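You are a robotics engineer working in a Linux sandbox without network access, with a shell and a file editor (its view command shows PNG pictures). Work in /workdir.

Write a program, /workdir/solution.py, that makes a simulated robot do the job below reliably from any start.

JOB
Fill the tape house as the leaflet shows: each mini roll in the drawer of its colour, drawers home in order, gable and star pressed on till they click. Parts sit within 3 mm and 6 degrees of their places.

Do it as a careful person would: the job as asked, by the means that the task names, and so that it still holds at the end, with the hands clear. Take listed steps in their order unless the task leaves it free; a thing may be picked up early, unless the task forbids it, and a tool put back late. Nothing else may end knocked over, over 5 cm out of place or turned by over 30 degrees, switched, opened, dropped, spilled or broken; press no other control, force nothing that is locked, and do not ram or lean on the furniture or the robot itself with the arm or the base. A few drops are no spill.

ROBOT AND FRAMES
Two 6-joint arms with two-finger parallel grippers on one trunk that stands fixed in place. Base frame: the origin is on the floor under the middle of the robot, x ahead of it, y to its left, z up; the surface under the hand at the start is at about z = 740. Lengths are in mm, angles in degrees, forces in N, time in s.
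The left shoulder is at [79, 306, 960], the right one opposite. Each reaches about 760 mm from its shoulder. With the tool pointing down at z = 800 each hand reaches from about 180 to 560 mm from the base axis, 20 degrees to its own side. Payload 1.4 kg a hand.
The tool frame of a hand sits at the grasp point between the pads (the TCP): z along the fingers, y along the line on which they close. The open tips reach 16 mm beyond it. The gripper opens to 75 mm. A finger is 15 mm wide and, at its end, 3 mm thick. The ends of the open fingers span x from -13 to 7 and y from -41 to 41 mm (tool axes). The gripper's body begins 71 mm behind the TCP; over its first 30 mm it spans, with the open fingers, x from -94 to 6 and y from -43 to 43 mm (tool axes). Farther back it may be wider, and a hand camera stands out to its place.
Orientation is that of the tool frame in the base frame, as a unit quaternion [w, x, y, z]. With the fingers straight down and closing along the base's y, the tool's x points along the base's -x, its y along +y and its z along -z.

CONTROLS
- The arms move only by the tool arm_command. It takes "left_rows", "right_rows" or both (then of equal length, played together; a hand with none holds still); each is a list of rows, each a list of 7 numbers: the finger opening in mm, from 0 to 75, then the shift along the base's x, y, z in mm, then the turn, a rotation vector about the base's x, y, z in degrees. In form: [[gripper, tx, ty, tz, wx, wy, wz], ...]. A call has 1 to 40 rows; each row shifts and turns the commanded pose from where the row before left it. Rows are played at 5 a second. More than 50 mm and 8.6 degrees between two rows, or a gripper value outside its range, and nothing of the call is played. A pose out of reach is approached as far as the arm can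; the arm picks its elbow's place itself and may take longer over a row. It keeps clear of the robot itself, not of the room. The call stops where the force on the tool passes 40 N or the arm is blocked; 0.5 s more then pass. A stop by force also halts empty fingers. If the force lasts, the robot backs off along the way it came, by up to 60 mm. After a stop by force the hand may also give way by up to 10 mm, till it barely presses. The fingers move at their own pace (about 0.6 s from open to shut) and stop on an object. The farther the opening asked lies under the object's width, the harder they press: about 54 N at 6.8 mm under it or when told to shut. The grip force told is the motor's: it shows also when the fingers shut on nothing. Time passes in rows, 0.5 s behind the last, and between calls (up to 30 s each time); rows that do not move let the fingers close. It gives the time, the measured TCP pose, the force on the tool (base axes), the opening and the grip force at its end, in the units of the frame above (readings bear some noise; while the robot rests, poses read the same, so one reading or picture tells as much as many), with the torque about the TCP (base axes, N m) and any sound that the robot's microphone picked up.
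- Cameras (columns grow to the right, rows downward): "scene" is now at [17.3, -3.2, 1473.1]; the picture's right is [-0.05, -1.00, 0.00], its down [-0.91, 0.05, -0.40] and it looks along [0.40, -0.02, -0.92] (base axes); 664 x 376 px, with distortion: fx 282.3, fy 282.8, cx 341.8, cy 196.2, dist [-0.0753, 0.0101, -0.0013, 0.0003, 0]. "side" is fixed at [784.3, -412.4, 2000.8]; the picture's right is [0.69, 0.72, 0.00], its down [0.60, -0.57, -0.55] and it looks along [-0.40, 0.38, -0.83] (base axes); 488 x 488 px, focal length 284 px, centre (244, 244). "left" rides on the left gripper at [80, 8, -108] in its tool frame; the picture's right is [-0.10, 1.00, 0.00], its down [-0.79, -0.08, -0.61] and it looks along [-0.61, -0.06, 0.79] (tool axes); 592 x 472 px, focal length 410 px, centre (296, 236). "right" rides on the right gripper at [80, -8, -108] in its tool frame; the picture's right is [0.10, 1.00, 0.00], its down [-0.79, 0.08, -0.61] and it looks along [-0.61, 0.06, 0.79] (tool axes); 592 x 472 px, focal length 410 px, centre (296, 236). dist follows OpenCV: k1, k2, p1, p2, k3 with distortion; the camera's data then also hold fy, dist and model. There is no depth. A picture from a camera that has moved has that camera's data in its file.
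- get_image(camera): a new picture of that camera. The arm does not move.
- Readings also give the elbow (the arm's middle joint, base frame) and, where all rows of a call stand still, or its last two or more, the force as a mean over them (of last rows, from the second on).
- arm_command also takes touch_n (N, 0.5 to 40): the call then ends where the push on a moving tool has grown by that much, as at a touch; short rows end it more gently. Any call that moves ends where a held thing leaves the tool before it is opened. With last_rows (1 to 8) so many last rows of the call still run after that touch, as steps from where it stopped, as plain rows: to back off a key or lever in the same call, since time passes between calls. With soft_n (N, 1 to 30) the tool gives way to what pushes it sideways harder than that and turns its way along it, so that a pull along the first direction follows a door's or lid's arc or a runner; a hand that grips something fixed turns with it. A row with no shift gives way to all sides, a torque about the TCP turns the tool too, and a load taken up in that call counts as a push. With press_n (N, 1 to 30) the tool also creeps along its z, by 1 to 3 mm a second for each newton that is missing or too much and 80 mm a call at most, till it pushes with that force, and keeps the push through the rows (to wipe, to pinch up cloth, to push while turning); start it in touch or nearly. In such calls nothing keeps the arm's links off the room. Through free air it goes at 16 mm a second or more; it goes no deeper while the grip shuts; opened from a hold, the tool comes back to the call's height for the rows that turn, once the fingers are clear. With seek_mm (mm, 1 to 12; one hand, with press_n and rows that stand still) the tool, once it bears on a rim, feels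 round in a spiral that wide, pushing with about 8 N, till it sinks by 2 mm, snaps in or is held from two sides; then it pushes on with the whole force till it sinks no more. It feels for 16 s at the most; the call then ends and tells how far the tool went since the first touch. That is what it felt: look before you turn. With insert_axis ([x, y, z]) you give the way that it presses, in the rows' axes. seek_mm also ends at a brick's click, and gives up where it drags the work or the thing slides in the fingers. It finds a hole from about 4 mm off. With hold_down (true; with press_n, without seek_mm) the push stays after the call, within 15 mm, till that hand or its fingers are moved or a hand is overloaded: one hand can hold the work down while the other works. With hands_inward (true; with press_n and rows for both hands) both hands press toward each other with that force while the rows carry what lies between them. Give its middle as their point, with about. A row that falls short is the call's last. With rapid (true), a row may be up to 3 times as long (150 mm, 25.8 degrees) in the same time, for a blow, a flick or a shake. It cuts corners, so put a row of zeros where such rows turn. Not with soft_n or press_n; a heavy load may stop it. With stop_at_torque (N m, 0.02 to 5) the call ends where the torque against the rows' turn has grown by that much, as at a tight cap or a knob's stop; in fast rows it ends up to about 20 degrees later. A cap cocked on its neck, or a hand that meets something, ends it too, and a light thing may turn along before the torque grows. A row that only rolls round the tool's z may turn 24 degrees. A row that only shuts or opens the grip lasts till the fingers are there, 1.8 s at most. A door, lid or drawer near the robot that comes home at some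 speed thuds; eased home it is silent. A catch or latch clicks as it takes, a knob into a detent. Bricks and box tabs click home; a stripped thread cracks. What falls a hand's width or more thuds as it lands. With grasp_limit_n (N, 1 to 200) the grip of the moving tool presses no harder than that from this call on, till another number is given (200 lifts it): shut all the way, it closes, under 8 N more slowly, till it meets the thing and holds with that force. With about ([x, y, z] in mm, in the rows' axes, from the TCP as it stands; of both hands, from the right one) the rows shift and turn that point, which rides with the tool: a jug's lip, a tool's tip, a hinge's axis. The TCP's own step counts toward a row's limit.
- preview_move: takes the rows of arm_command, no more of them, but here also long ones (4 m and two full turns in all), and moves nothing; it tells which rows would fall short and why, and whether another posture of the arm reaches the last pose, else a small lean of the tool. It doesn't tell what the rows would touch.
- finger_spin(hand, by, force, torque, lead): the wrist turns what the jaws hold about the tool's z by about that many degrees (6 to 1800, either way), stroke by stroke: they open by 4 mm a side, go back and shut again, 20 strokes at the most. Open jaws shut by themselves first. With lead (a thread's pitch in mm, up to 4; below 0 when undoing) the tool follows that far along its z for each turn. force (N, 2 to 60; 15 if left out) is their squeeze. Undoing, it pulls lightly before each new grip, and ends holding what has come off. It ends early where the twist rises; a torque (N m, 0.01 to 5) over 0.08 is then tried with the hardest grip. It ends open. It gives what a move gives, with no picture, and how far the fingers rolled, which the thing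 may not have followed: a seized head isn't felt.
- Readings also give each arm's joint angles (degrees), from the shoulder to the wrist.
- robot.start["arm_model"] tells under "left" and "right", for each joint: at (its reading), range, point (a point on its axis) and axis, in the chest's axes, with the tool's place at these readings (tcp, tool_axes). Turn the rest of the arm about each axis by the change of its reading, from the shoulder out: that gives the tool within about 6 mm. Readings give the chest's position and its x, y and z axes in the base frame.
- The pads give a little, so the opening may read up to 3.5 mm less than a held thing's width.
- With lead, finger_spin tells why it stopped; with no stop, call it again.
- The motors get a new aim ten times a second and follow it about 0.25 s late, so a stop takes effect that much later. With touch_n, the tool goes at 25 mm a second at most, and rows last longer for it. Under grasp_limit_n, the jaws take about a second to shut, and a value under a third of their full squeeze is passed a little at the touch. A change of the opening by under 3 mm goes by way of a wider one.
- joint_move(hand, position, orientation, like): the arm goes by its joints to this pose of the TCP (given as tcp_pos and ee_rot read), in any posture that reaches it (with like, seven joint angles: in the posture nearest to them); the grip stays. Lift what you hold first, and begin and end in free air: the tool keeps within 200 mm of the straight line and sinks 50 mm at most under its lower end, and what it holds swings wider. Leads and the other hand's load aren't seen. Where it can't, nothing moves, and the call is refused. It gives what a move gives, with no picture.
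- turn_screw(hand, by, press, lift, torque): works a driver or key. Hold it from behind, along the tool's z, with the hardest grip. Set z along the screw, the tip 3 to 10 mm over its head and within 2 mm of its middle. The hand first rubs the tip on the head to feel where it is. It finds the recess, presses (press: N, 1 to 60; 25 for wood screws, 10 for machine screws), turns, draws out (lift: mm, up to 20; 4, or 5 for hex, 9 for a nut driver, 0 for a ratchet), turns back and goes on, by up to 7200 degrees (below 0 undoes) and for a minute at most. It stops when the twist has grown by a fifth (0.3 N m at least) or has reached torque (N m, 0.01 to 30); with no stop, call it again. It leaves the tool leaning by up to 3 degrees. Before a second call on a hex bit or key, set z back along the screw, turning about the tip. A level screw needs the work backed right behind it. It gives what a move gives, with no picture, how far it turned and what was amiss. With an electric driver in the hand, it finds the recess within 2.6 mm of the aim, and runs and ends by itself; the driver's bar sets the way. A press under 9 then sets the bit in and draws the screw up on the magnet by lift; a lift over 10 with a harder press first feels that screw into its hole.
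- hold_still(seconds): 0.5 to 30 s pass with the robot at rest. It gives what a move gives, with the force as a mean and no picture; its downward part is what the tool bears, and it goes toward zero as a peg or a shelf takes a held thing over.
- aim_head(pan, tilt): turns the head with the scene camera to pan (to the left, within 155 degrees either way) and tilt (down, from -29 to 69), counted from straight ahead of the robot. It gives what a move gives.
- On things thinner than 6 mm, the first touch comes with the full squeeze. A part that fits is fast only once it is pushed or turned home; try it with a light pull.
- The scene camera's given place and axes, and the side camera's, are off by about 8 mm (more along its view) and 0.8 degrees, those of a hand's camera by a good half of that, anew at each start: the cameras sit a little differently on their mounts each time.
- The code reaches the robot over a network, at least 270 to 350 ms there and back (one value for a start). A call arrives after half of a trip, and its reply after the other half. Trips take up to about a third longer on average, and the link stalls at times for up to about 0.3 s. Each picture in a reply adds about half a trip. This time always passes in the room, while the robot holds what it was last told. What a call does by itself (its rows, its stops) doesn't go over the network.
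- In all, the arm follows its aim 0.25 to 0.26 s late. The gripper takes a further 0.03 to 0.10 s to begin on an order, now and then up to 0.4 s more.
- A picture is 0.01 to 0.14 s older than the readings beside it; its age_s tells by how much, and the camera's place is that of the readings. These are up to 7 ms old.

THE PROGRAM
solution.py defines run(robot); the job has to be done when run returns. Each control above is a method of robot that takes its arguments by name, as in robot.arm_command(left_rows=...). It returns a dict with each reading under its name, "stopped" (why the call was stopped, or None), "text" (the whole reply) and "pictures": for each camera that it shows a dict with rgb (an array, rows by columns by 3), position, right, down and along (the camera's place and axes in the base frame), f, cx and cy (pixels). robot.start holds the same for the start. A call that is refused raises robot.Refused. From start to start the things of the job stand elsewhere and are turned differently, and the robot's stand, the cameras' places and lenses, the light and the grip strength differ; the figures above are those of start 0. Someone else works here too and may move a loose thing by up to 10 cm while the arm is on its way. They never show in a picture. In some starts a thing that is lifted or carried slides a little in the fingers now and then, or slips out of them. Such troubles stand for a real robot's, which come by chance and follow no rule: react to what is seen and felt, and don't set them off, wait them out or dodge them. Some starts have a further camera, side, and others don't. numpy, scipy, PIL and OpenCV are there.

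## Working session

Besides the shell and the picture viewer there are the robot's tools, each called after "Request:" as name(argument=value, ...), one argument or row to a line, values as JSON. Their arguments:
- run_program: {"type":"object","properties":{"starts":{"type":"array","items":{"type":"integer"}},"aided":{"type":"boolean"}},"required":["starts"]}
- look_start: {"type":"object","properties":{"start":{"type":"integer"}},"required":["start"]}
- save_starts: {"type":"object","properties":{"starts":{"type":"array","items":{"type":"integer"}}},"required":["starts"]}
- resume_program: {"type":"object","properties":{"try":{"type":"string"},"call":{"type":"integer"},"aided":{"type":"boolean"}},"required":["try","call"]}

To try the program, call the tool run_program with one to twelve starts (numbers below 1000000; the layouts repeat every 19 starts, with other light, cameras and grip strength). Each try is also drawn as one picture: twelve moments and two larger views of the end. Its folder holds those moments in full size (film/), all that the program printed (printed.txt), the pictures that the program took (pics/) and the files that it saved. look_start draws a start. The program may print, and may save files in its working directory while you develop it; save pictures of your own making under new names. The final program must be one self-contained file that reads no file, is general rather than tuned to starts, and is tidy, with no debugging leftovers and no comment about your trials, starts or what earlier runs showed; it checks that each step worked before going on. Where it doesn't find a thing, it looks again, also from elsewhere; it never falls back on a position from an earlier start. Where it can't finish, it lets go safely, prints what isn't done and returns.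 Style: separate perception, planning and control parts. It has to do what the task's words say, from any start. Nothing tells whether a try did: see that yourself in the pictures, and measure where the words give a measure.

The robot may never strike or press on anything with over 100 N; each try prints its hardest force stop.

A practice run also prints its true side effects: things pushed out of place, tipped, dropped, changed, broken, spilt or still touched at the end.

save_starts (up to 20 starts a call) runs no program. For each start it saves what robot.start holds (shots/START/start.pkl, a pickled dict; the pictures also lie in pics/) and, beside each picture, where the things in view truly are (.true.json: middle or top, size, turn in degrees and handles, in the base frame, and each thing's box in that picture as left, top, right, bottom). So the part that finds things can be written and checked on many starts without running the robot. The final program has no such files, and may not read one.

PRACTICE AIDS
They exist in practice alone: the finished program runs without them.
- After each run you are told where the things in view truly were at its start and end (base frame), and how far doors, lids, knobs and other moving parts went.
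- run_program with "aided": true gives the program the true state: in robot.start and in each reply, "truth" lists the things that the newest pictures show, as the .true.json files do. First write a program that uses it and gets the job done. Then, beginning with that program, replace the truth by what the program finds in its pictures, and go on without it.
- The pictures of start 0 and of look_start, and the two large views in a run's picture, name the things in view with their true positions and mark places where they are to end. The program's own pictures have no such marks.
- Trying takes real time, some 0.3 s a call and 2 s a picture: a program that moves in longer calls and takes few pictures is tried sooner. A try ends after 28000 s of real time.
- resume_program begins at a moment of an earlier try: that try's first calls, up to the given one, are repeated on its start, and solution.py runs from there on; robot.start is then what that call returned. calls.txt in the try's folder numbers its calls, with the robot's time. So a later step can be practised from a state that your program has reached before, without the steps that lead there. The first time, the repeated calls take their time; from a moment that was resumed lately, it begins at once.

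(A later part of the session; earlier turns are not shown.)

```bash
cd /workdir; ls; ls dev dev/src; wc -l dev/src/*
```

```text
dev
pics
runs
shots
solution.py
start0
v
dev:
a1.py
a10.py
a2.py
a3.py
a4.py
a5.py
a6.py
a7.py
a8.py
a9.py
b1.py
b2.py
ba1.pkl
ba2.pkl
ba3_-1.5.pkl
ba3_-1.pkl
ba3_-2.5.pkl
c1.py
c2.pkl
c2.py
c3.py
c4.py
c5.py
c6.pkl
c6.py
c7.py
cams.pkl
d1.py
d10.py
d2.pkl
d2.py
d3.py
d4.py
d5.py
d6.pkl
d6.py
d7.py
d8.py
d9.py
e1.py
e10.py
e11.py
e12.py
e2.py
e3.py
e4.py
e5.py
e6.py
e7.py
e8.py
e9.py
ed.py
f1.py
f2.py
f3.py
f4.py
f5.py
f6.pkl
f6.py
f7.py
f8.py
g1.py
g2.pkl
g2.py
g2a.pkl
g3.py
g4.py
g5.py
g6.py
g7.py
grid.py
h1.py
h2.py
h3.py
h4.py
h5.py
h6.pkl
h6.py
h7.py
h8.py
inn.py
kin0.py
lay.py
lib.py
lib0.py
mk.sh
mkx.sh
mock.py
mont.py
old
rec.py
replay.py
sg.py
sh1.py
shp0.py
src
t1.py
top.py
tops.py
trk0.py
tx.py
x_base.py

dev/src:
00_head.py
10_geometry.py
20_shapes.py
30_kinematics.py
40_vision.py
45_estimate.py
50_world.py
60_routes.py
64_moves.py
66_steps.py
70_control.py
75_skills.py
80_survey.py
85_job.py
    14 dev/src/00_head.py
   226 dev/src/10_geometry.py
   110 dev/src/20_shapes.py
   177 dev/src/30_kinematics.py
   313 dev/src/40_vision.py
   122 dev/src/45_estimate.py
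   286 dev/src/50_world.py
   171 dev/src/60_routes.py
   281 dev/src/64_moves.py
   115 dev/src/66_steps.py
   147 dev/src/70_control.py
   191 dev/src/75_skills.py
    80 dev/src/80_survey.py
   140 dev/src/85_job.py
  2373 total
```

```bash
cd /workdir; ls runs | tail -20; for s in 3 7; do echo == $s; cat runs/014_start$s/notes.txt | cut -c1-220 | tail -60; done
```

```text
010_start15
010_start16
010_start17
010_start18
011_start0
011_start12
011_start16
011_start18
012_start12
012_start14
012_start16
012_start18
013_start0
013_start10
013_start3
013_start7
014_start13
014_start17
014_start3
014_start7
== 3
[24 40] fetch orange drawer
[24 40] carry_out green roll Move(left c73 w35 tilt30 -> [525. 325.] yaw0 [])
[24 40] pick left green roll Grasp(w35 tilt30)
[27 49]    see green roll 0.61/1.00 m0
[28 51]    str err [-1.3 -1.1 -2.4  0.4 -0.  -0.2] w54.9
[29 51]    see green roll 0.62/1.00 m0
[30 53]    nudge [-1.4 -1.3 -2.8] -> [-1.5 -0.  -1.5] J [2, 5]
[31 53]    see green roll 0.69/1.00 m0
[31 53] clasp left green roll Grasp(w35 tilt30)
[33 57]    str err [-0.4  0.  -3.5  0.1  0.3  0. ] w33.9
[34 57]    see green roll 0.57/0.94 m0 [-0.3 -0.1  0.5 -0.   0.3 -0. ]
[34 57] set_down left
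[36 61]    see green roll 0.60/0.94 m0 [-0.3 -0.1  0.6 -0.   0.4 -0. ]
[37 64]    str err [ 1.5  0.1  0.5 -0.1 -0.1 -0.1] w33.9
[37 64] release left 55.0
[39 66]    str err [ 0.5  0.  -0.7  0.1 -0.1 -0.1] w55.0
[40 66]    see green roll 0.69/1.00 m0
[40 66] slide orange drawer Move(left c655 w0 tilt45 -> [659. 100.] yaw5 [])
[42 74]    see orange drawer 0.63/0.90 m0
[43 76]    nudge [ 1.3  1.3 -0.2] -> [ 2.1  0.3 -0.7] J [5, 6]
[44 76]    see orange drawer 0.63/0.90 m0
[45 78]    nudge [ 1.8  0.6 -1.8] -> [-2.7  0.6 -8.9] J [1, 5, 6]
[46 78]    see orange drawer 0.53/0.86 m0
[47 80]    str err [-1.9  0.3 -4.6  0.1  0.6 -0.1] w0.2
[48 80]    see orange drawer 0.60/0.87 m0
[49 83]    str err [ 0.9 -1.5  2.2 -0.3 -0.4 -0.1] w0.2
[51 90]    str err [-0.4 -0.4 -1.7 -0.1  0.   0.1] w0.2
[54 90] !! the orange drawer does not show where it should
[54 90]    see orange drawer None m8
[54 90] find orange drawer
[84 152] !! the orange drawer cannot be found
[84 152] find orange drawer
[114 212] !! the orange drawer cannot be found
[114 212] Traceback (most recent call last):
  File "solution.py", line 2427, in run
    try: main(REC)
         ~~~~^^^^^
  File "solution.py", line 2467, in main
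    J=Job(W);dump(W,'world.pkl');J.persist(J.gather);J.persist(J.bring_house)
                                 ~~~~~~~~~^^^^^^^^^^
  File "solution.py", line 2392, in persist
    self.recover()
    ~~~~~~~~~~~~^^
  File "solution.py", line 2387, in recover
    find(self.world, thing)
    ~~~~^^^^^^^^^^^^^^^^^^^
  File "solution.py", line 2442, in g
    return f(*a,**k)
  File "solution.py", line 2257, in find
    raise Trouble(f"the {thing} cannot be found")
<run_path>.Trouble: the orange drawer cannot be found

== 7
[30 50] fetch red drawer
[30 50] carry_out pink drawer Move(right c33 w48 tilt15 -> [ 500. -475.] yaw0 [])
[30 50] pick right pink drawer Grasp(w48 tilt15)
[33 58]    see pink drawer 0.75/1.00 m0
[34 61]    str err [ 0.7  1.  -0.4  0.2 -0.1  0.2] w68.3
[35 61]    see pink drawer 0.72/1.00 m0
[35 61] clasp right pink drawer Grasp(w48 tilt15)
[37 65]    str err [-2.6  0.7 -5.   0.2  0.9  0. ] w47.5
[38 65]    see pink drawer 0.66/0.95 m0 [ 0.1  0.1  0.5 -0.1  0.  -0. ]
[38 65] set_down right
[40 68]    see pink drawer 0.55/0.95 m0 [ 0.1  0.1  0.5 -0.1  0.1 -0. ]
[41 70]    str err [ 1.2 -1.1  0.5  0.   0.   0.1] w47.5
[41 70] release right 68.0
[43 73]    str err [-2.  -2.9 -1.  -0.1 -0.  -0.4] w67.8
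[44 73]    see pink drawer 0.67/1.00 m0
[44 73] slide red drawer Move(right c594 w0 tilt20 -> [ 589. -448.] yaw-152 [])
[46 78]    see red drawer 0.72/0.89 m0
[47 81]    nudge [ 0.2 -1.5  1.7] -> [ 1.5 -0.6 -0.2] J [1, 5]
[48 81]    see red drawer 0.73/0.89 m0
[49 83]    str err [-2.9  2.5 -4.7  0.   0.7  0.3] w0.0
[51 89]    str err [ 0.3 -0.4  1.7 -0.  -0.6  0.3] w0.0
[54 89] !! the red drawer does not show where it should
[54 89]    see red drawer None m8
[54 89] find red drawer
[82 138] !! the red drawer cannot be found
[82 138] find red drawer
[110 190] !! the red drawer cannot be found
[110 190] Traceback (most recent call last):
  File "solution.py", line 2427, in run
    try: main(REC)
         ~~~~^^^^^
  File "solution.py", line 2467, in main
    J=Job(W);dump(W,'world.pkl');J.persist(J.gather);J.persist(J.bring_house)
                                 ~~~~~~~~~^^^^^^^^^^
  File "solution.py", line 2392, in persist
    self.recover()
    ~~~~~~~~~~~~^^
  File "solution.py", line 2387, in recover
    find(self.world, thing)
    ~~~~^^^^^^^^^^^^^^^^^^^
  File "solution.py", line 2442, in g
    return f(*a,**k)
  File "solution.py", line 2257, in find
    raise Trouble(f"the {thing} cannot be found")
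<run_path>.Trouble: the red drawer cannot be found
```

```bash
cd /workdir/dev/src; cat 00_head.py 10_geometry.py 20_shapes.py
```

```text
"""Fill the tape house: rolls into drawers, drawers home in order, then the gable and the star."""

import contextlib
import functools
import itertools
import math
from typing import NamedTuple

import cv2
import numpy as np
from scipy.spatial import ConvexHull
from scipy.spatial.transform import Rotation

cv2.setNumThreads(1)
# =============================================================================
# Geometry. Poses are 4 x 4 matrices (or stacks of them), in mm and degrees.
# =============================================================================

def pose(position=(0, 0, 0), rotation=None):
    matrix = np.eye(4)
    matrix[:3, 3] = position
    if rotation is not None:
        matrix[:3, :3] = rotation
    return matrix


def identities(shape):
    matrix = np.zeros((*shape, 4, 4))
    matrix[...] = np.eye(4)
    return matrix


def shift(x=0.0, y=0.0, z=0.0):
    matrix = identities(np.broadcast(x, y, z).shape)
    matrix[..., 0, 3], matrix[..., 1, 3], matrix[..., 2, 3] = x, y, z
    return matrix


def turn(axis, angle):
    """A turn about the axis "x", "y" or "z"."""
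    i, j = {"x": (1, 2), "y": (2, 0), "z": (0, 1)}[axis]
    angle = np.radians(angle)
    matrix = identities(angle.shape)
    matrix[..., i, i] = matrix[..., j, j] = np.cos(angle)
    matrix[..., j, i] = np.sin(angle)
    matrix[..., i, j] = -matrix[..., j, i]
    return matrix


def upright(x, y, z, yaw):
    return shift(x, y, z) @ turn("z", yaw)


def yaw_of(matrix):
    return np.degrees(np.arctan2(matrix[..., 1, 0] - matrix[..., 0, 1], matrix[..., 0, 0] + matrix[..., 1, 1]))


def lean_of(matrix):
    return np.degrees(np.arccos(matrix[..., 2, 2].clip(-1, 1)))


def levelled(matrix):
    return upright(*matrix[:3, 3], yaw_of(matrix))


def wrap(angle, period=360.0):
    return (angle + period / 2) % period - period / 2


def inverse(matrix):
    result = identities(matrix.shape[:-2])
    result[..., :3, :3] = matrix[..., :3, :3].swapaxes(-1, -2)
    result[..., :3, 3:] = -result[..., :3, :3] @ matrix[..., :3, 3:]
    return result


def carry(matrix, points):
    """Points moved by a pose, or by each pose of a stack."""
    moved = np.asarray(points, float) @ matrix[..., :3, :3].swapaxes(-1, -2)
    return moved + (matrix[:3, 3] if matrix.ndim == 2 else matrix[..., None, :3, 3])


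def from_step(step):
    """The pose of a shift (three numbers) and a rotation vector (three more)."""
    return pose(step[:3], cv2.Rodrigues(np.radians(np.asarray(step[3:], float)))[0])


def turn_vector(rotation):
    return Rotation.from_matrix(rotation).as_rotvec(degrees=True)


def to_step(matrix):
    return np.r_[matrix[:3, 3], turn_vector(matrix[:3, :3])]


def step_map(matrix):
    """Restates small steps made in the frame of a pose as steps in the frame around it."""
    rotation = matrix[:3, :3]
    result = np.zeros((6, 6))
    result[:3, :3] = result[3:, 3:] = rotation
    result[:3, 3:] = np.radians(np.cross(matrix[:3, 3], rotation.T).T)
    return result


def between(start, end, count):
    """Poses on the straight way from start to end, both included."""
    shares = np.linspace(0, 1, count + 1)[:, None]
    poses = identities([count + 1])
    swing = turn_vector(end[:3, :3] @ start[:3, :3].T)
    poses[:, :3, :3] = Rotation.from_rotvec(shares * swing, degrees=True).as_matrix() @ start[:3, :3]
    poses[:, :3, 3] = start[:3, 3] + shares * (end[:3, 3] - start[:3, 3])
    return poses


def gap(a, b):
    """Level distance between the origins of poses."""
    return np.linalg.norm(a[..., :2, 3] - b[..., :2, 3], axis=-1)


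def grid(*axes):
    """One flat array for each axis; together they run through all combinations."""
    return [values.ravel() for values in np.meshgrid(*axes, indexing="ij")]


def box(x, y, z):
    return np.array(grid(x, y, z), float).T


def prism(outline, axis, ends):
    """The corners of a convex outline drawn out along an axis (0, 1 or 2)."""
    return np.vstack([np.insert(np.array(outline, float), axis, end, axis=1) for end in ends])


def circle(radius, count, centre=(0, 0)):
    angles = np.arange(count) * 2 * np.pi / count
    return np.c_[np.cos(angles), np.sin(angles)] * radius + centre


def stroke(start, end, spacing):
    """Evenly spaced points on a straight line, with its direction."""
    start, span = np.array(start, float), np.subtract(end, start)
    length = np.linalg.norm(span)
    count = max(1, round(length / spacing))
    return start + np.outer((np.arange(count) + 0.5) / count, span), np.tile(span / length, (count, 1))


def outline_strokes(outline, axis, level, spacing):
    corners = prism(outline, axis, [level])
    return [stroke(a, b, spacing) for a, b in zip(corners, np.roll(corners, 1, axis=0))]


def ring_stroke(radius, centre, axis, level, count):
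    return (prism(circle(radius, count, centre), axis, [level]),
            prism(circle(1, count)[:, ::-1] * (-1, 1), axis, [0]))


def oblong(first, second):
    """The outline of a rectangle, given its extent along two axes."""
    return [(first[0], second[0]), (first[1], second[0]), (first[1], second[1]), (first[0], second[1])]


class Solids:
    """A union of convex solids, each given by its corners."""

    def __init__(self, corners):
        self.corners = corners
        self.hulls = [ConvexHull(c) for c in corners]
        self.faces = [h.equations[np.unique(h.equations.round(3) + 0.0, axis=0, return_index=True)[1]]
                      for h in self.hulls]
        most = max(len(f) for f in self.faces)
        self.planes = np.array([np.vstack([f] + [f[:1]] * (most - len(f))) for f in self.faces])
        every = np.vstack(corners)
        self.bounds = np.array([every.min(axis=0), every.max(axis=0)])
        self.centre = self.bounds.mean(axis=0)
        self.radius = np.linalg.norm(every - self.centre, axis=1).max()

    def heights(self, points):
        flat = self.planes.reshape(-1, 4)
        return (flat[:, :3] @ points.T + flat[:, 3:]).reshape(*self.planes.shape[:2], len(points))

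    def distance(self, points):
        """A lower bound of each point's distance; below zero inside."""
        return self.heights(points).max(axis=1).min(axis=0)

    def hides(self, points, eye, skin=0.15):
        """Whether the line of sight from each point to the eye passes through a solid."""
        start = self.heights(points) + skin
        slope = self.heights(eye[None]) + skin - start
        slope[np.abs(slope) < 1e-9] = 1e-9
        crossing = -start / slope
        enter = np.where(slope < 0, crossing, 0.0).max(axis=1).clip(0.0)
        leave = np.where(slope > 0, crossing, 1.0).min(axis=1).clip(None, 1.0)
        return (enter < leave).any(axis=0)

    def creases(self, spacing):
        """Points on the true edges of the union, with the edges' directions."""
        points, directions = [], []
        around = circle(0.25, 24) @ turn("z", 4.0)[:2, :2]
        for corners, faces in zip(self.corners, self.faces):
            on = np.abs(corners @ faces[:, :3].T + faces[:, 3]) < 0.01
            for i, j in itertools.combinations(range(len(corners)), 2):
                shared = faces[on[i] & on[j], :3]
                if len(shared) != 2 or shared[0] @ shared[1] > 0.9:
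                    continue
                spots, along = stroke(corners[i], corners[j], spacing)
                ring = around @ np.array([shared[0], np.cross(along[0], shared[0])])
                filled = self.distance((spots[:, None] + ring).reshape(-1, 3)) < 0
                filled = filled.reshape(len(spots), -1).mean(axis=1)
                keep = (np.abs(filled - 0.5) > 0.06) & (filled < 0.94)
                points.append(spots[keep])
                directions.append(along[keep])
        points, directions = np.vstack(points), np.vstack(directions)
        single = np.unique(points.round(1), axis=0, return_index=True)[1]
        return points[single], directions[single]

    def surface(self, spacing):
        """All corners, and points spread over the faces about that far apart."""
        points = []
        for corners, hull in zip(self.corners, self.hulls):
            for a, b, c in corners[hull.simplices]:
                steps = int(2 * np.linalg.norm([a - b, b - c, c - a], axis=1).max() / spacing) + 2
                u, v = grid(np.linspace(0, 1, steps), np.linspace(0, 1, steps))
                inside = u + v < 1.001
                points.append(a + np.outer(u[inside], b - a) + np.outer(v[inside], c - a))
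        points = np.vstack(points)
        points = points[self.distance(points) > -0.1]
        single = np.unique((points / spacing).round(), axis=0, return_index=True)[1]
        return np.vstack([points[single], *self.corners])


class Shape:
    """A rigid thing: solids that hide, lines that show, its bulk, and spots that bear its colour."""

    def __init__(self, solids, spacing=None, rounded=(), lines=(), bulk=None, paint=None):
        self.solids = Solids([*solids, *rounded])
        lines = [*lines, *([Solids(solids).creases(spacing)] if spacing else [])]
        self.points, self.directions = (np.vstack(part) for part in zip(*lines))
        self.bulk = Solids(bulk) if bulk else self.solids
        self.skin = self.bulk.surface(max(7.0, self.bulk.radius / 9))
        self.paint = paint
# =============================================================================
# The kit and the hand. A part's x runs from its front to its back; z = 0 is its foot.
# =============================================================================

TABLE = 740.0
TABLE_AREA = np.array([(180.0, -800.0), (900.0, 800.0)])
RIM_WIDTH = 12.0
MAX_OPENING = 75.0

# The leaflet's order: the upper row from left to right, then the lower row.
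COLOURS = ("red", "white", "green", "yellow", "blue", "orange", "purple", "pink")
# Their full tints, as log(red / green) and log(green / blue).
TINTS = np.array([(0.95, 0.10), (0.06, 0.08), (-0.44, 0.58), (0.24, 1.03),
                  (-0.27, -0.49), (0.6, 0.74), (0.34, -0.54), (0.55, -0.12)])
CUBBY_PITCH = 53.65
CUBBIES = {colour: shift(24.3, CUBBY_PITCH * (1.5 - k % 4), 53.65 if k < 4 else 22.1)
           for k, colour in enumerate(COLOURS)}
ROLL_SEAT = shift(z=4.5)
GABLE_SEAT = shift(28.0, 0.0, 93.3)
STAR_SEAT = shift(z=70.0)
GABLE_IN_HOLDER = shift(z=16.0)
STAR_IN_BLOCK = shift(z=18.0)


def roll_shape():
    rings = ((17.5, 15.0, 32), (17.5, 0.7, 32), (13.2, 15.0, 16), (10.85, 15.0, 24))
    return Shape([], rounded=[prism(circle(17.5, 16), 2, (0, 15))],
                 lines=[ring_stroke(radius, (0, 0), 2, level, count) for radius, level, count in rings],
                 paint=prism(circle(17.5, 16), 2, (2.5, 7.5, 12.5)))


def drawer_shape():
    outer, inner, height = (-24, 24), (-21, 21), (0, 26)
    walls = [box((-24, -21), outer, height), box((21, 24), outer, height), box(inner, (-24, -21), height),
             box(inner, (21, 24), height), box(inner, inner, (0, 4.5))]
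    knob = [prism(circle(5.4, 12, (0, 13)), 0, (-35.8, -29.3)), prism(circle(3.5, 6, (0, 13)), 0, (-29.3, -24))]
    across = (-15, -8, 8, 15)
    return Shape(walls, 4.3, knob, [ring_stroke(5.5, (0, 13), 0, x, 12) for x in (-35.8, -29.3)],
                 bulk=[box(outer, outer, height), box((-36, -24), (-5.5, 5.5), (7.5, 18.5))],
                 paint=np.vstack([box(across, (-24, -21, 21, 24), (17, 22)), box((-24, -21, 21, 24), across, (17, 22)),
                                  box(across, across, [4.5])]))


def house_shape():
    sides = [-109.3, *(CUBBY_PITCH * k + edge for k in (-1.5, -0.5, 0.5, 1.5) for edge in (-24.8, 24.8)), 109.3]
    base, top = box((-1, 84.3), (-114.5, 114.5), (0, 22.1)), box((0, 56), (-114.7, 114.7), (81.3, 93.3))
    walls = [box((0, 48.4), sides[k:k + 2], (22.1, 81.3)) for k in range(0, 10, 2)]
    back, shelf = box((48.4, 52.4), (-109.3, 109.3), (22.1, 81.3)), box((0, 48.4), sides[1::7], (49.6, 53.65))
    holes = [ring_stroke(4.1, (28, y), 2, 93.3, 12) for y in (-60, 60)]
    band = outline_strokes(oblong((-108.9, 108.9), (2.8, 18.4)), 0, -1.0, 6.3)
    return Shape([base, top, back, shelf, *walls], 6.3, lines=holes + band,
                 bulk=[base, top, box((0, 52.4), (-109.3, 109.3), (22, 82))])


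def gable_shape():
    board = prism([(-112.5, 0), (112.5, 0), (112.5, 6), (11, 70), (-11, 70), (-112.5, 6)], 0, (-8, 8))
    marks = [*outline_strokes([(-99, 3.7), (99, 3.7), (0, 66.7)], 0, -8.0, 6.3),
             *outline_strokes(oblong((-2.65, 2.65), (-5.25, 5.25)), 2, 70.0, 2.1),
             ring_stroke(16.0, (0, 29.6), 0, -8.0, 20)]
    return Shape([board], 6.3, lines=marks)


def star_shape():
    angles = np.radians(36 * np.arange(10))
    outline = np.c_[np.sin(angles), np.cos(angles)] * np.tile([[24.0], [11.4]], (5, 1)) + (0, 33)
    rays = [prism([outline[k - 1], outline[k], outline[k + 1], (0, 33)], 0, (-6, 6)) for k in range(0, 10, 2)]
    return Shape([*rays, box((-6, 6), (-6.5, 6.5), (0, 33))], 2.7, paint=box((-6, 6), (-6, 0, 6), (28, 33, 38)))


def leaflet_shape():
    sheet = [(0, -210, 0), (0, 210, 0), (148.5, 210, 257), (148.5, -210, 257)]
    return Shape([np.array([*sheet, (150, -210, 0), (150, 210, 0)], float)],
                 lines=[stroke(sheet[k - 1], sheet[k], 7.0) for k in (0, 1, 2)])


def finger_shape(side):
    """One finger, with its pad in the plane y = 0."""
    profile = ((16, -4.5, 1.5), (3, -17, 3.85), (-11, -27, 6.35), (-50, -55, 22.5), (-62, -64, 23))
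    sections = [box((back, 7), (0, side * thickness), [z]) for z, back, thickness in profile]
    pad = box((-8, 7), (0, side * 3.2), [16])
    outer = [(7, side * thickness, z) for z, _, thickness in profile]
    lines = [stroke(outer[0], outer[2], 1.5), stroke(outer[2], outer[3], 2.0),
             stroke((7, 0.4 * side, 16), (7, 1.1 * side, 16), 0.15)]
    return Shape([np.vstack(sections[:3]), np.vstack(sections[2:])], lines=lines,
                 bulk=[np.vstack([pad, *sections[1:3]]), np.vstack(sections[2:])])


def joined(*parts):
    """Shapes, each with its shift, as one shape."""
    return Shape([carry(place, corners) for shape, place in parts for corners in shape.solids.corners],
                 lines=[(carry(place, shape.points), shape.directions) for shape, place in parts])


ROLL, DRAWER, HOUSE, GABLE, STAR = roll_shape(), drawer_shape(), house_shape(), gable_shape(), star_shape()
HOLDER = Shape([box((-30, 30), (-125, 125), (0, 16))], 6.3)
BLOCK = Shape([box((-25, 25), (-30, 30), (0, 18))], 3.1)
FULL_HOLDER = joined((HOLDER, np.eye(4)), (GABLE, GABLE_IN_HOLDER))
FULL_BLOCK = joined((BLOCK, np.eye(4)), (STAR, STAR_IN_BLOCK))
STANDS = {FULL_HOLDER: (HOLDER, GABLE, GABLE_IN_HOLDER), FULL_BLOCK: (BLOCK, STAR, STAR_IN_BLOCK)}
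LEAFLET = leaflet_shape()
SMALL = (ROLL, DRAWER)
NOUNS = {ROLL: "roll", DRAWER: "drawer", HOUSE: "house", GABLE: "gable", STAR: "star", HOLDER: "gable's rest",
         BLOCK: "star's block", LEAFLET: "leaflet"}
FINGERS = {side: finger_shape(side) for side in (1, -1)}
PALM = Shape([box((-70, 8), (-58, 58), (-100, -58))], 20.0)


def hand_parts(tool, opening):
    """The shapes of a gripper, each with its pose."""
    return [(PALM, tool), *((FINGERS[side], tool @ shift(y=side * opening / 2)) for side in FINGERS)]
```

```bash
cd /workdir/dev/src; cat 50_world.py 45_estimate.py
```

```text
# =============================================================================
# Perception: the things on the table, followed from picture to picture
# =============================================================================

LEAST_SUPPORT = {ROLL: 0.52, DRAWER: 0.46, HOUSE: 0.48, FULL_HOLDER: 0.5, FULL_BLOCK: 0.4, LEAFLET: 0.75,
                 HOLDER: 0.4, BLOCK: 0.4, GABLE: 0.4, STAR: 0.4}
LOST = 5  # A thing that has been missed so often is looked for.
TABLE_SPOTS = box(np.arange(240, 830, 25), np.arange(-725, 726, 25), [TABLE + 12])


class View:
    """A picture, the arm that took it, and the things that have been recognised in it."""

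    def __init__(self, world, arm, picture):
        self.world, self.arm, self.picture = world, arm, picture
        self.found = []

    def hands(self):
        back = inverse(self.arm.camera)
        return [part for arm in self.world.arms for part in hand_parts(back @ arm.pose, arm.opening)]

    def screens(self, but=None):
        back = inverse(self.arm.camera)
        return self.hands() + [(thing.shape, back @ thing.pose) for thing in self.world.things
                               if thing is not but and not thing.missed]

    def guess(self, thing):
        return inverse(self.arm.camera) @ thing.pose

    def rates(self, thing):
        """A thing's step in its own frame, as the camera sees it, for a unit of each unknown."""
        return step_map(inverse(thing.pose)) @ (thing.rates() - self.arm.rates() - self.arm.mount_rates())

    def doubt(self, thing):
        return self.world.estimate.doubt(self.rates(thing))

    def measurement(self, thing, sighting):
        rates, miss, noise = sighting.measurement(self.guess(thing))
        return rates @ self.rates(thing), miss, noise

    def coverage(self, thing):
        """About how many pixels of a thing's edges lie in the picture."""
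        points = carry(self.guess(thing), thing.shape.points[::3])
        inside = self.picture.sees(points, ()) & (points[:, 2] < SIGHT + 100)
        return thing.shape.solids.radius * (inside * self.picture.focal / points[:, 2]).mean()

    def white(self):
        """The tint of the table, which is nearly grey."""
        points = carry(inverse(self.arm.camera), TABLE_SPOTS)
        points = points[self.picture.sees(points, self.screens())]
        colours = self.picture.at(self.picture.rgb, self.picture.pixels(points)) if len(points) else np.zeros((0, 3))
        colours = colours[colours.max(axis=1) < 250]
        return np.median(-np.diff(np.log(colours + 8.0)), axis=0) if len(colours) > 10 else np.zeros(2)


class World:
    """Keeps the list of things, and brings it up to date with each picture."""

    def __init__(self):
        self.estimate = Estimate()
        self.arms, self.things, self.spare_slots = [], [], []
        self.unseen = np.ones(len(TABLE_SPOTS))
        self.rims = {}

    def create(self, shape):
        slot = self.spare_slots.pop() if self.spare_slots else self.estimate.add(np.zeros(6), np.zeros(6))
        self.things.append(Thing(shape, self.estimate, slot))
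        return self.things[-1]

    def remove(self, thing):
        for borne in self.borne_by(thing):
            self.remove(borne)
        self.things.remove(thing)
        self.spare_slots.append(thing.slot)

    def borne_by(self, bearer):
        return [thing for thing in self.things if thing.bearer is bearer]

    def family(self, thing):
        """A thing and all that it bears."""
        return [thing, *(member for borne in self.borne_by(thing) for member in self.family(borne))]

    def sought_as(self, thing):
        """The shape by which a thing is found anew."""
        full = [shape for shape, (stand, _, _) in STANDS.items() if stand is thing.shape]
        return full[0] if full and self.borne_by(thing) else thing.shape

    def of(self, shape):
        return [thing for thing in self.things if thing.shape is shape]

    def observe(self, arm, picture, wanted=()):
        """Follows the known things in a picture, and searches it for missed things and for the wanted shapes."""
        view = View(self, arm, picture)
        arm.forget_wander()
        for thing in self.things:
            thing.sighting = None
        sizes = {thing: view.coverage(thing) for thing in self.things}
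        for thing in sorted(self.things, key=sizes.get, reverse=True)[:10]:
            if sizes[thing] > 3:
                self.follow(view, thing)
        missed = [self.sought_as(thing) for thing in self.things if thing.missed and not thing.bearer]
        for shape in FINDERS:
            if shape in (*wanted, *missed):
                self.discover(view, shape)
        if wanted and not any(thing.name for thing in self.things):
            self.note_rim(view)
        if wanted:
            points = carry(inverse(arm.camera), TABLE_SPOTS)
            self.unseen *= 1 - 0.8 * plainness(points) * covered(picture, points, view.screens())
        for thing in list(self.things):
            if thing in self.things and not (thing.name or thing.bearer) and thing.missed >= min(3, thing.seen):
                self.remove(thing)
        return view

    def note_rim(self, view):
        side = view.arm.chain.side
        rim = find_rim(view.picture, view.arm.camera, view.picture.silhouettes(view.hands(), 12), side)
        if rim[0] > max(4.0, 0.7 * self.rims.get(side, [0])[0]):
            self.rims[side] = rim

    def inside_rims(self, points):
        """How far points are from the table's sides, beyond which there may be walls."""
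        ways = [side * (offset + slant * points[..., 0] - points[..., 1])
                for side, (_, offset, slant) in self.rims.items()]
        return np.min(ways + [np.full(points.shape[:-1], 1000.0)], axis=0)

    def calibrate(self, arm, picture):
        """Learns how the camera sits on its mount, from where the empty fingers show."""
        shape = joined(*((FINGERS[side], shift(y=side * arm.opening / 2)) for side in FINGERS))
        rates = -step_map(inverse(arm.pose)) @ arm.mount_rates()
        guess = inverse(arm.mount)
        sighting = Sighting(picture, shape, guess, self.estimate.doubt(rates), ())
        if sighting.support > 0.4:
            own, miss, noise = sighting.measurement(guess)
            self.estimate.absorb(own @ rates, miss, noise)
        return sighting.support > 0.4

    def follow(self, view, thing):
        guess, doubt, screens = view.guess(thing), view.doubt(thing), view.screens(but=thing)
        if np.trace(doubt[:2, :2]) > 14.0 ** 2:
            return
        sighting = Sighting(view.picture, thing.shape, guess, doubt, screens)
        if sighting.share < 0.18 and len(sighting.shown) < 70:
            return
        least = LEAST_SUPPORT[thing.shape]
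        plain = (sighting.share > 0.45 or len(sighting.shown) > 150) and sighting.distance < 0.85 * SIGHT
        if (plain or thing.root in self.arms) and sighting.support < least + 0.15:
            second = Sighting(view.picture, thing.shape, guess, doubt + np.diag(thing.apparent(thing.play) ** 2), screens)
            if second.support > max(least, sighting.support + 0.1):
                sighting = second
                thing.loosen(thing.play)
        lopsided = sighting.balance < 0.4 * least and (thing.shape in SMALL or sighting.support < least + 0.05)
        if sighting.support < (least - 0.05 if plain else least) or lopsided:
            thing.missed += plain
            return
        if thing.shape is HOUSE and not thing.name:
            twin = Sighting(view.picture, HOUSE, FINDERS[HOUSE].twins(sighting.pose)[1], doubt, screens)
            if twin.support * twin.evidence > 1.1 * sighting.support * sighting.evidence:
                return self.remove(thing)
        if self.estimate.surprise(*view.measurement(thing, sighting)) > 30:
            if not plain and thing.root not in self.arms:
                return
            self.estimate.loosen(view.arm.slot[ArmModel.WANDER], 2 * ArmModel.WANDER_SPREAD)
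            thing.loosen(thing.play / 4 + floating(0.3, 0.3) * bool(thing.bearer))
        self.accept(view, thing, sighting)

    def accept(self, view, thing, sighting):
        self.estimate.absorb(*view.measurement(thing, sighting))
        thing.sighting, thing.seen, thing.missed = sighting, thing.seen + 1, 0
        view.found.append(thing)
        if thing.bearer or thing.shape not in SMALL:
            return
        colour = sighting.colour()
        if colour is not None and sighting.share > 0.4:
            thing.tints.append(-np.diff(colour) - view.white)
        if thing.shape is DRAWER:
            thing.knob_votes += sighting.knob_votes()
            thing.spin(90 * thing.knob_votes.argmax())

    def discover(self, view, shape):
        finder, picture = FINDERS[shape], view.picture
        hidden = picture.silhouettes(view.hands(), 12)
        hidden |= picture.silhouettes([(thing.shape, view.guess(thing)) for thing in view.found], 2)
        back = inverse(view.arm.camera)
        for candidate in back @ np.reshape(finder.candidates(picture, view.arm.camera, hidden), (-1, 4, 4)):
            place = self.on_table(view.arm.camera, candidate, finder)
            if any(overlapping(shape, place, other.shape, other.pose) for other in view.found):
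                continue
            thing = self.create(shape)
            sighting = self.first_sighting(view, thing, place, finder)
            if sighting is None:
                self.remove(thing)
                continue
            self.accept(view, thing, sighting)
            if shape in STANDS:
                thing.shape, part, seat = STANDS[shape]
                view.found.append(self.create(part))
                view.found[-1].put(thing, seat, floating(0.3, 0.3), floating(0.5, 1.0))
            self.identify(view, thing)
            if shape not in SMALL:
                break

    @staticmethod
    def on_table(camera, seen, finder):
        """The pose on the table that shows its outline where a pose in the camera's frame does."""
        place = camera @ seen @ finder.middle
        ray = carry(place, (0, 0, finder.level)) - camera[:3, 3]
        spot = camera[:3, 3] + ray * (TABLE + finder.level - camera[2, 3]) / ray[2]
        return upright(*spot[:2], TABLE, yaw_of(place)) @ inverse(finder.middle)

    def first_sighting(self, view, thing, place, finder):
        """Fits a newly created thing near a candidate's place; None unless it plainly is there."""
        shape, tries = thing.shape, []
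        screens = view.hands() + [(other.shape, view.guess(other)) for other in self.things if other is not thing
                                  and not other.missed and (other in view.found or other.shape is not shape)]
        loose = sliding(150.0, 0.0 if shape is ROLL else 0.5 * finder.yaws[1])
        for twin in finder.twins(place)[:2 if shape in (HOUSE, FULL_HOLDER) else 1]:
            thing.put(None, twin, loose)
            doubt, guess = view.doubt(thing), view.guess(thing)
            middle = finder.middle @ shift(z=finder.level)
            ray = (guess @ middle)[:3, 3] @ guess[:3, :3]
            across = np.linalg.svd(ray[None])[2][1:] @ step_map(inverse(middle))[:3]
            noise = (0.8 * finder.cell) ** 2 * np.eye(2)
            doubt -= doubt @ across.T @ np.linalg.solve(across @ doubt @ across.T + noise, across @ doubt)
            tries.append((Sighting(view.picture, shape, guess, doubt, screens), twin))
        sighting, twin = max(tries, key=lambda one: one[0].support * one[0].evidence)
        least = LEAST_SUPPORT[shape] + 0.7 * max(0.0, 0.55 - sighting.share)
        if sighting.support < least or sighting.balance < 0.7 * least or sighting.share < 0.3:
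            return None
        thing.put(None, self.on_table(view.arm.camera, sighting.pose, finder), loose * (1, 1, 1, 1, 1, 3))
        return sighting if self.estimate.surprise(*view.measurement(thing, sighting)) < 25 else None

    def identify(self, view, new):
        """If a discovered thing is one that is already listed, that one takes its place."""
        others = sorted((thing for thing in self.of(new.shape) if thing is not new),
                        key=lambda thing: gap(thing.pose, new.pose))
        old = next((thing for thing in others if thing.colour == new.colour
                    or gap(thing.pose, new.pose) < 22 and not thing.bearer), None)
        if old is None and (new.colour or new.shape not in SMALL) and not any(thing.name for thing in others):
            return
        if old and old not in view.found and old.root not in self.arms:
            same = self.merge(old, new)
            if same or old.missed or not old.name or not old.bearer and gap(old.pose, new.pose) < 130:
                old.slot, new.slot = new.slot, old.slot
                old.bearer, old.seat, old.play, old.knob_votes = None, new.seat, new.play, new.knob_votes
                old.sighting, old.seen, old.missed = new.sighting, old.seen * same + 1, 0
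                old.tints = old.tints * same + new.tints
                view.found.append(old)
        self.remove(new)
        view.found[:] = [thing for thing in view.found if thing in self.things]

    def merge(self, old, new):
        """Takes two things as standing at the same place, if that is believable."""
        rates = (step_map(pose(-new.pose[:3, 3])) @ (new.rates() - old.rates()))[:2]
        measurement = rates, (old.pose - new.pose)[:2, 3], 1.5 ** 2 * np.eye(2)
        if old.bearer or self.estimate.surprise(*measurement) > 16:
            return False
        self.estimate.absorb(*measurement)
        new.knob_votes += np.roll(old.knob_votes, -round((yaw_of(new.pose) - yaw_of(old.pose)) / 90))
        if new.shape is DRAWER:
            new.spin(90 * new.knob_votes.argmax())
        return True

    def coloured(self, shape):
        """The surest thing of a shape for each colour that has been found."""
        return {thing.colour: thing for thing in sorted(self.of(shape), key=lambda thing: thing.seen)}


def plainness(points):
    """How well small things can be made out at points in a camera's frame, from 0 to 1."""
    return (2.0 - points[..., 2] / (0.5 * SIGHT)).clip(0, 1)


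def covered(picture, points, screens):
    """Which spots on the table a picture shows, with some room around them."""
    pixels = picture.pixels(points)
    margin = 30 * picture.focal / points[:, 2:].clip(20)
    inside = ((pixels > margin) & (pixels < picture.size - margin)).all(axis=1)
    return inside & picture.sees(points, screens)


def overlapping(shape, place, other_shape, other_place):
    """Whether two things could not both stand where they do."""
    points = carry(inverse(other_place) @ place, shape.skin)
    return other_shape.bulk.distance(points).min() < -5.0
# =============================================================================
# Perception: one estimate of the arms' faults and of where all things are
# =============================================================================

class Estimate:
    """A Gaussian belief about all unknown numbers. A slot is the index array of some of them."""

    def __init__(self):
        self.mean, self.spread = np.zeros(0), np.zeros((0, 0))

    def add(self, mean, deviations):
        slot = len(self.mean) + np.arange(len(mean))
        self.mean = np.r_[self.mean, mean]
        self.spread = np.pad(self.spread, (0, len(mean)))
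        self.loosen(slot, deviations)
        return slot

    def loosen(self, slot, deviations):
        self.spread[slot, slot] += np.square(deviations)

    def fade(self, slot, kept, deviations):
        self.mean[slot] *= kept
        self.spread[slot] *= kept
        self.spread[:, slot] *= kept
        self.loosen(slot, deviations)

    def columns(self, slot, block):
        rates = np.zeros((len(block), len(self.mean)))
        rates[:, slot] = block
        return rates

    def doubt(self, rates):
        return rates @ self.spread @ rates.T

    def surprise(self, rates, miss, noise):
        return miss @ np.linalg.solve(self.doubt(rates) + noise, miss)

    def absorb(self, rates, miss, noise):
        shared = rates @ self.spread
        gain = np.linalg.solve(shared @ rates.T + noise, shared).T
        self.mean += gain @ miss
        self.spread -= gain @ shared
        self.spread = (self.spread + self.spread.T) / 2


def sliding(level, yaw):
    """The deviations of a thing that may have slid over the table."""
    return np.array([level, level, 0.0, 0.0, 0.0, yaw])


def floating(way, angle):
    """The deviations of a thing that may have moved in any way."""
    return np.repeat([way, angle], 3).astype(float)


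class Thing:
    """Something that stands on the table, or whose bearer is another thing or an arm."""

    def __init__(self, shape, estimate, slot):
        self.shape, self.estimate, self.slot = shape, estimate, slot
        self.name = None
        self.play = sliding(4.0, 4.0)
        self.bearer, self.seat = None, np.eye(4)
        self.tints, self.knob_votes = [], np.zeros(4)
        self.sighting = None
        self.seen = self.missed = 0

    def __str__(self):
        return f"{self.colour} {NOUNS[self.shape]}" if self.shape in SMALL else NOUNS[self.shape]

    def put(self, bearer, seat, deviations, play=None):
        """Gives it a new bearer. Its play is how it may move there unnoticed."""
        self.bearer, self.seat = bearer, seat
        self.play = sliding(4.0, 4.0) if play is None else play
        self.estimate.fade(self.slot, 0.0, self.apparent(deviations))

    def put_on_table(self, place, deviations):
        self.put(None, upright(*place[:2, 3], TABLE, yaw_of(place)), deviations)

    def loosen(self, deviations):
        self.estimate.loosen(self.slot, self.apparent(deviations))

    def apparent(self, deviations):
        """A roll's turn about its axis does not show."""
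        return deviations * (1, 1, 1, 1, 1, self.shape is not ROLL)

    def spin(self, angle):
        """Renames the sides of a thing that looks the same when turned by this angle."""
        spun = turn("z", angle)
        change = step_map(inverse(spun))
        self.seat = self.seat @ spun
        self.estimate.mean[self.slot] = change @ self.estimate.mean[self.slot]
        self.estimate.spread[self.slot] = change @ self.estimate.spread[self.slot]
        self.estimate.spread[:, self.slot] = self.estimate.spread[:, self.slot] @ change.T
        self.knob_votes = np.roll(self.knob_votes, -round(angle / 90))

    @property
    def place(self):
        """The pose in the bearer's frame."""
        return self.seat @ from_step(self.estimate.mean[self.slot])

    @property
    def pose(self):
        return self.bearer.pose @ self.place if self.bearer else self.place

    @property
    def root(self):
        """What it moves with: itself, a thing on the table or an arm."""
        return self.bearer.root if isinstance(self.bearer, Thing) else self.bearer or self

    @property
    def colour(self):
        """The nearest colour, however pale it shows."""
        if self.name in COLOURS or not self.tints:
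            return self.name if self.shape in SMALL else None
        tint = np.median(self.tints, axis=0)
        fullness = (TINTS @ tint / (TINTS ** 2).sum(axis=1)).clip(0.45, 1.05)
        return COLOURS[np.linalg.norm(tint - fullness[:, None] * TINTS, axis=1).argmin()]

    def rates(self):
        own = self.estimate.columns(self.slot, step_map(self.pose))
        return own + self.bearer.rates() if self.bearer else own
```

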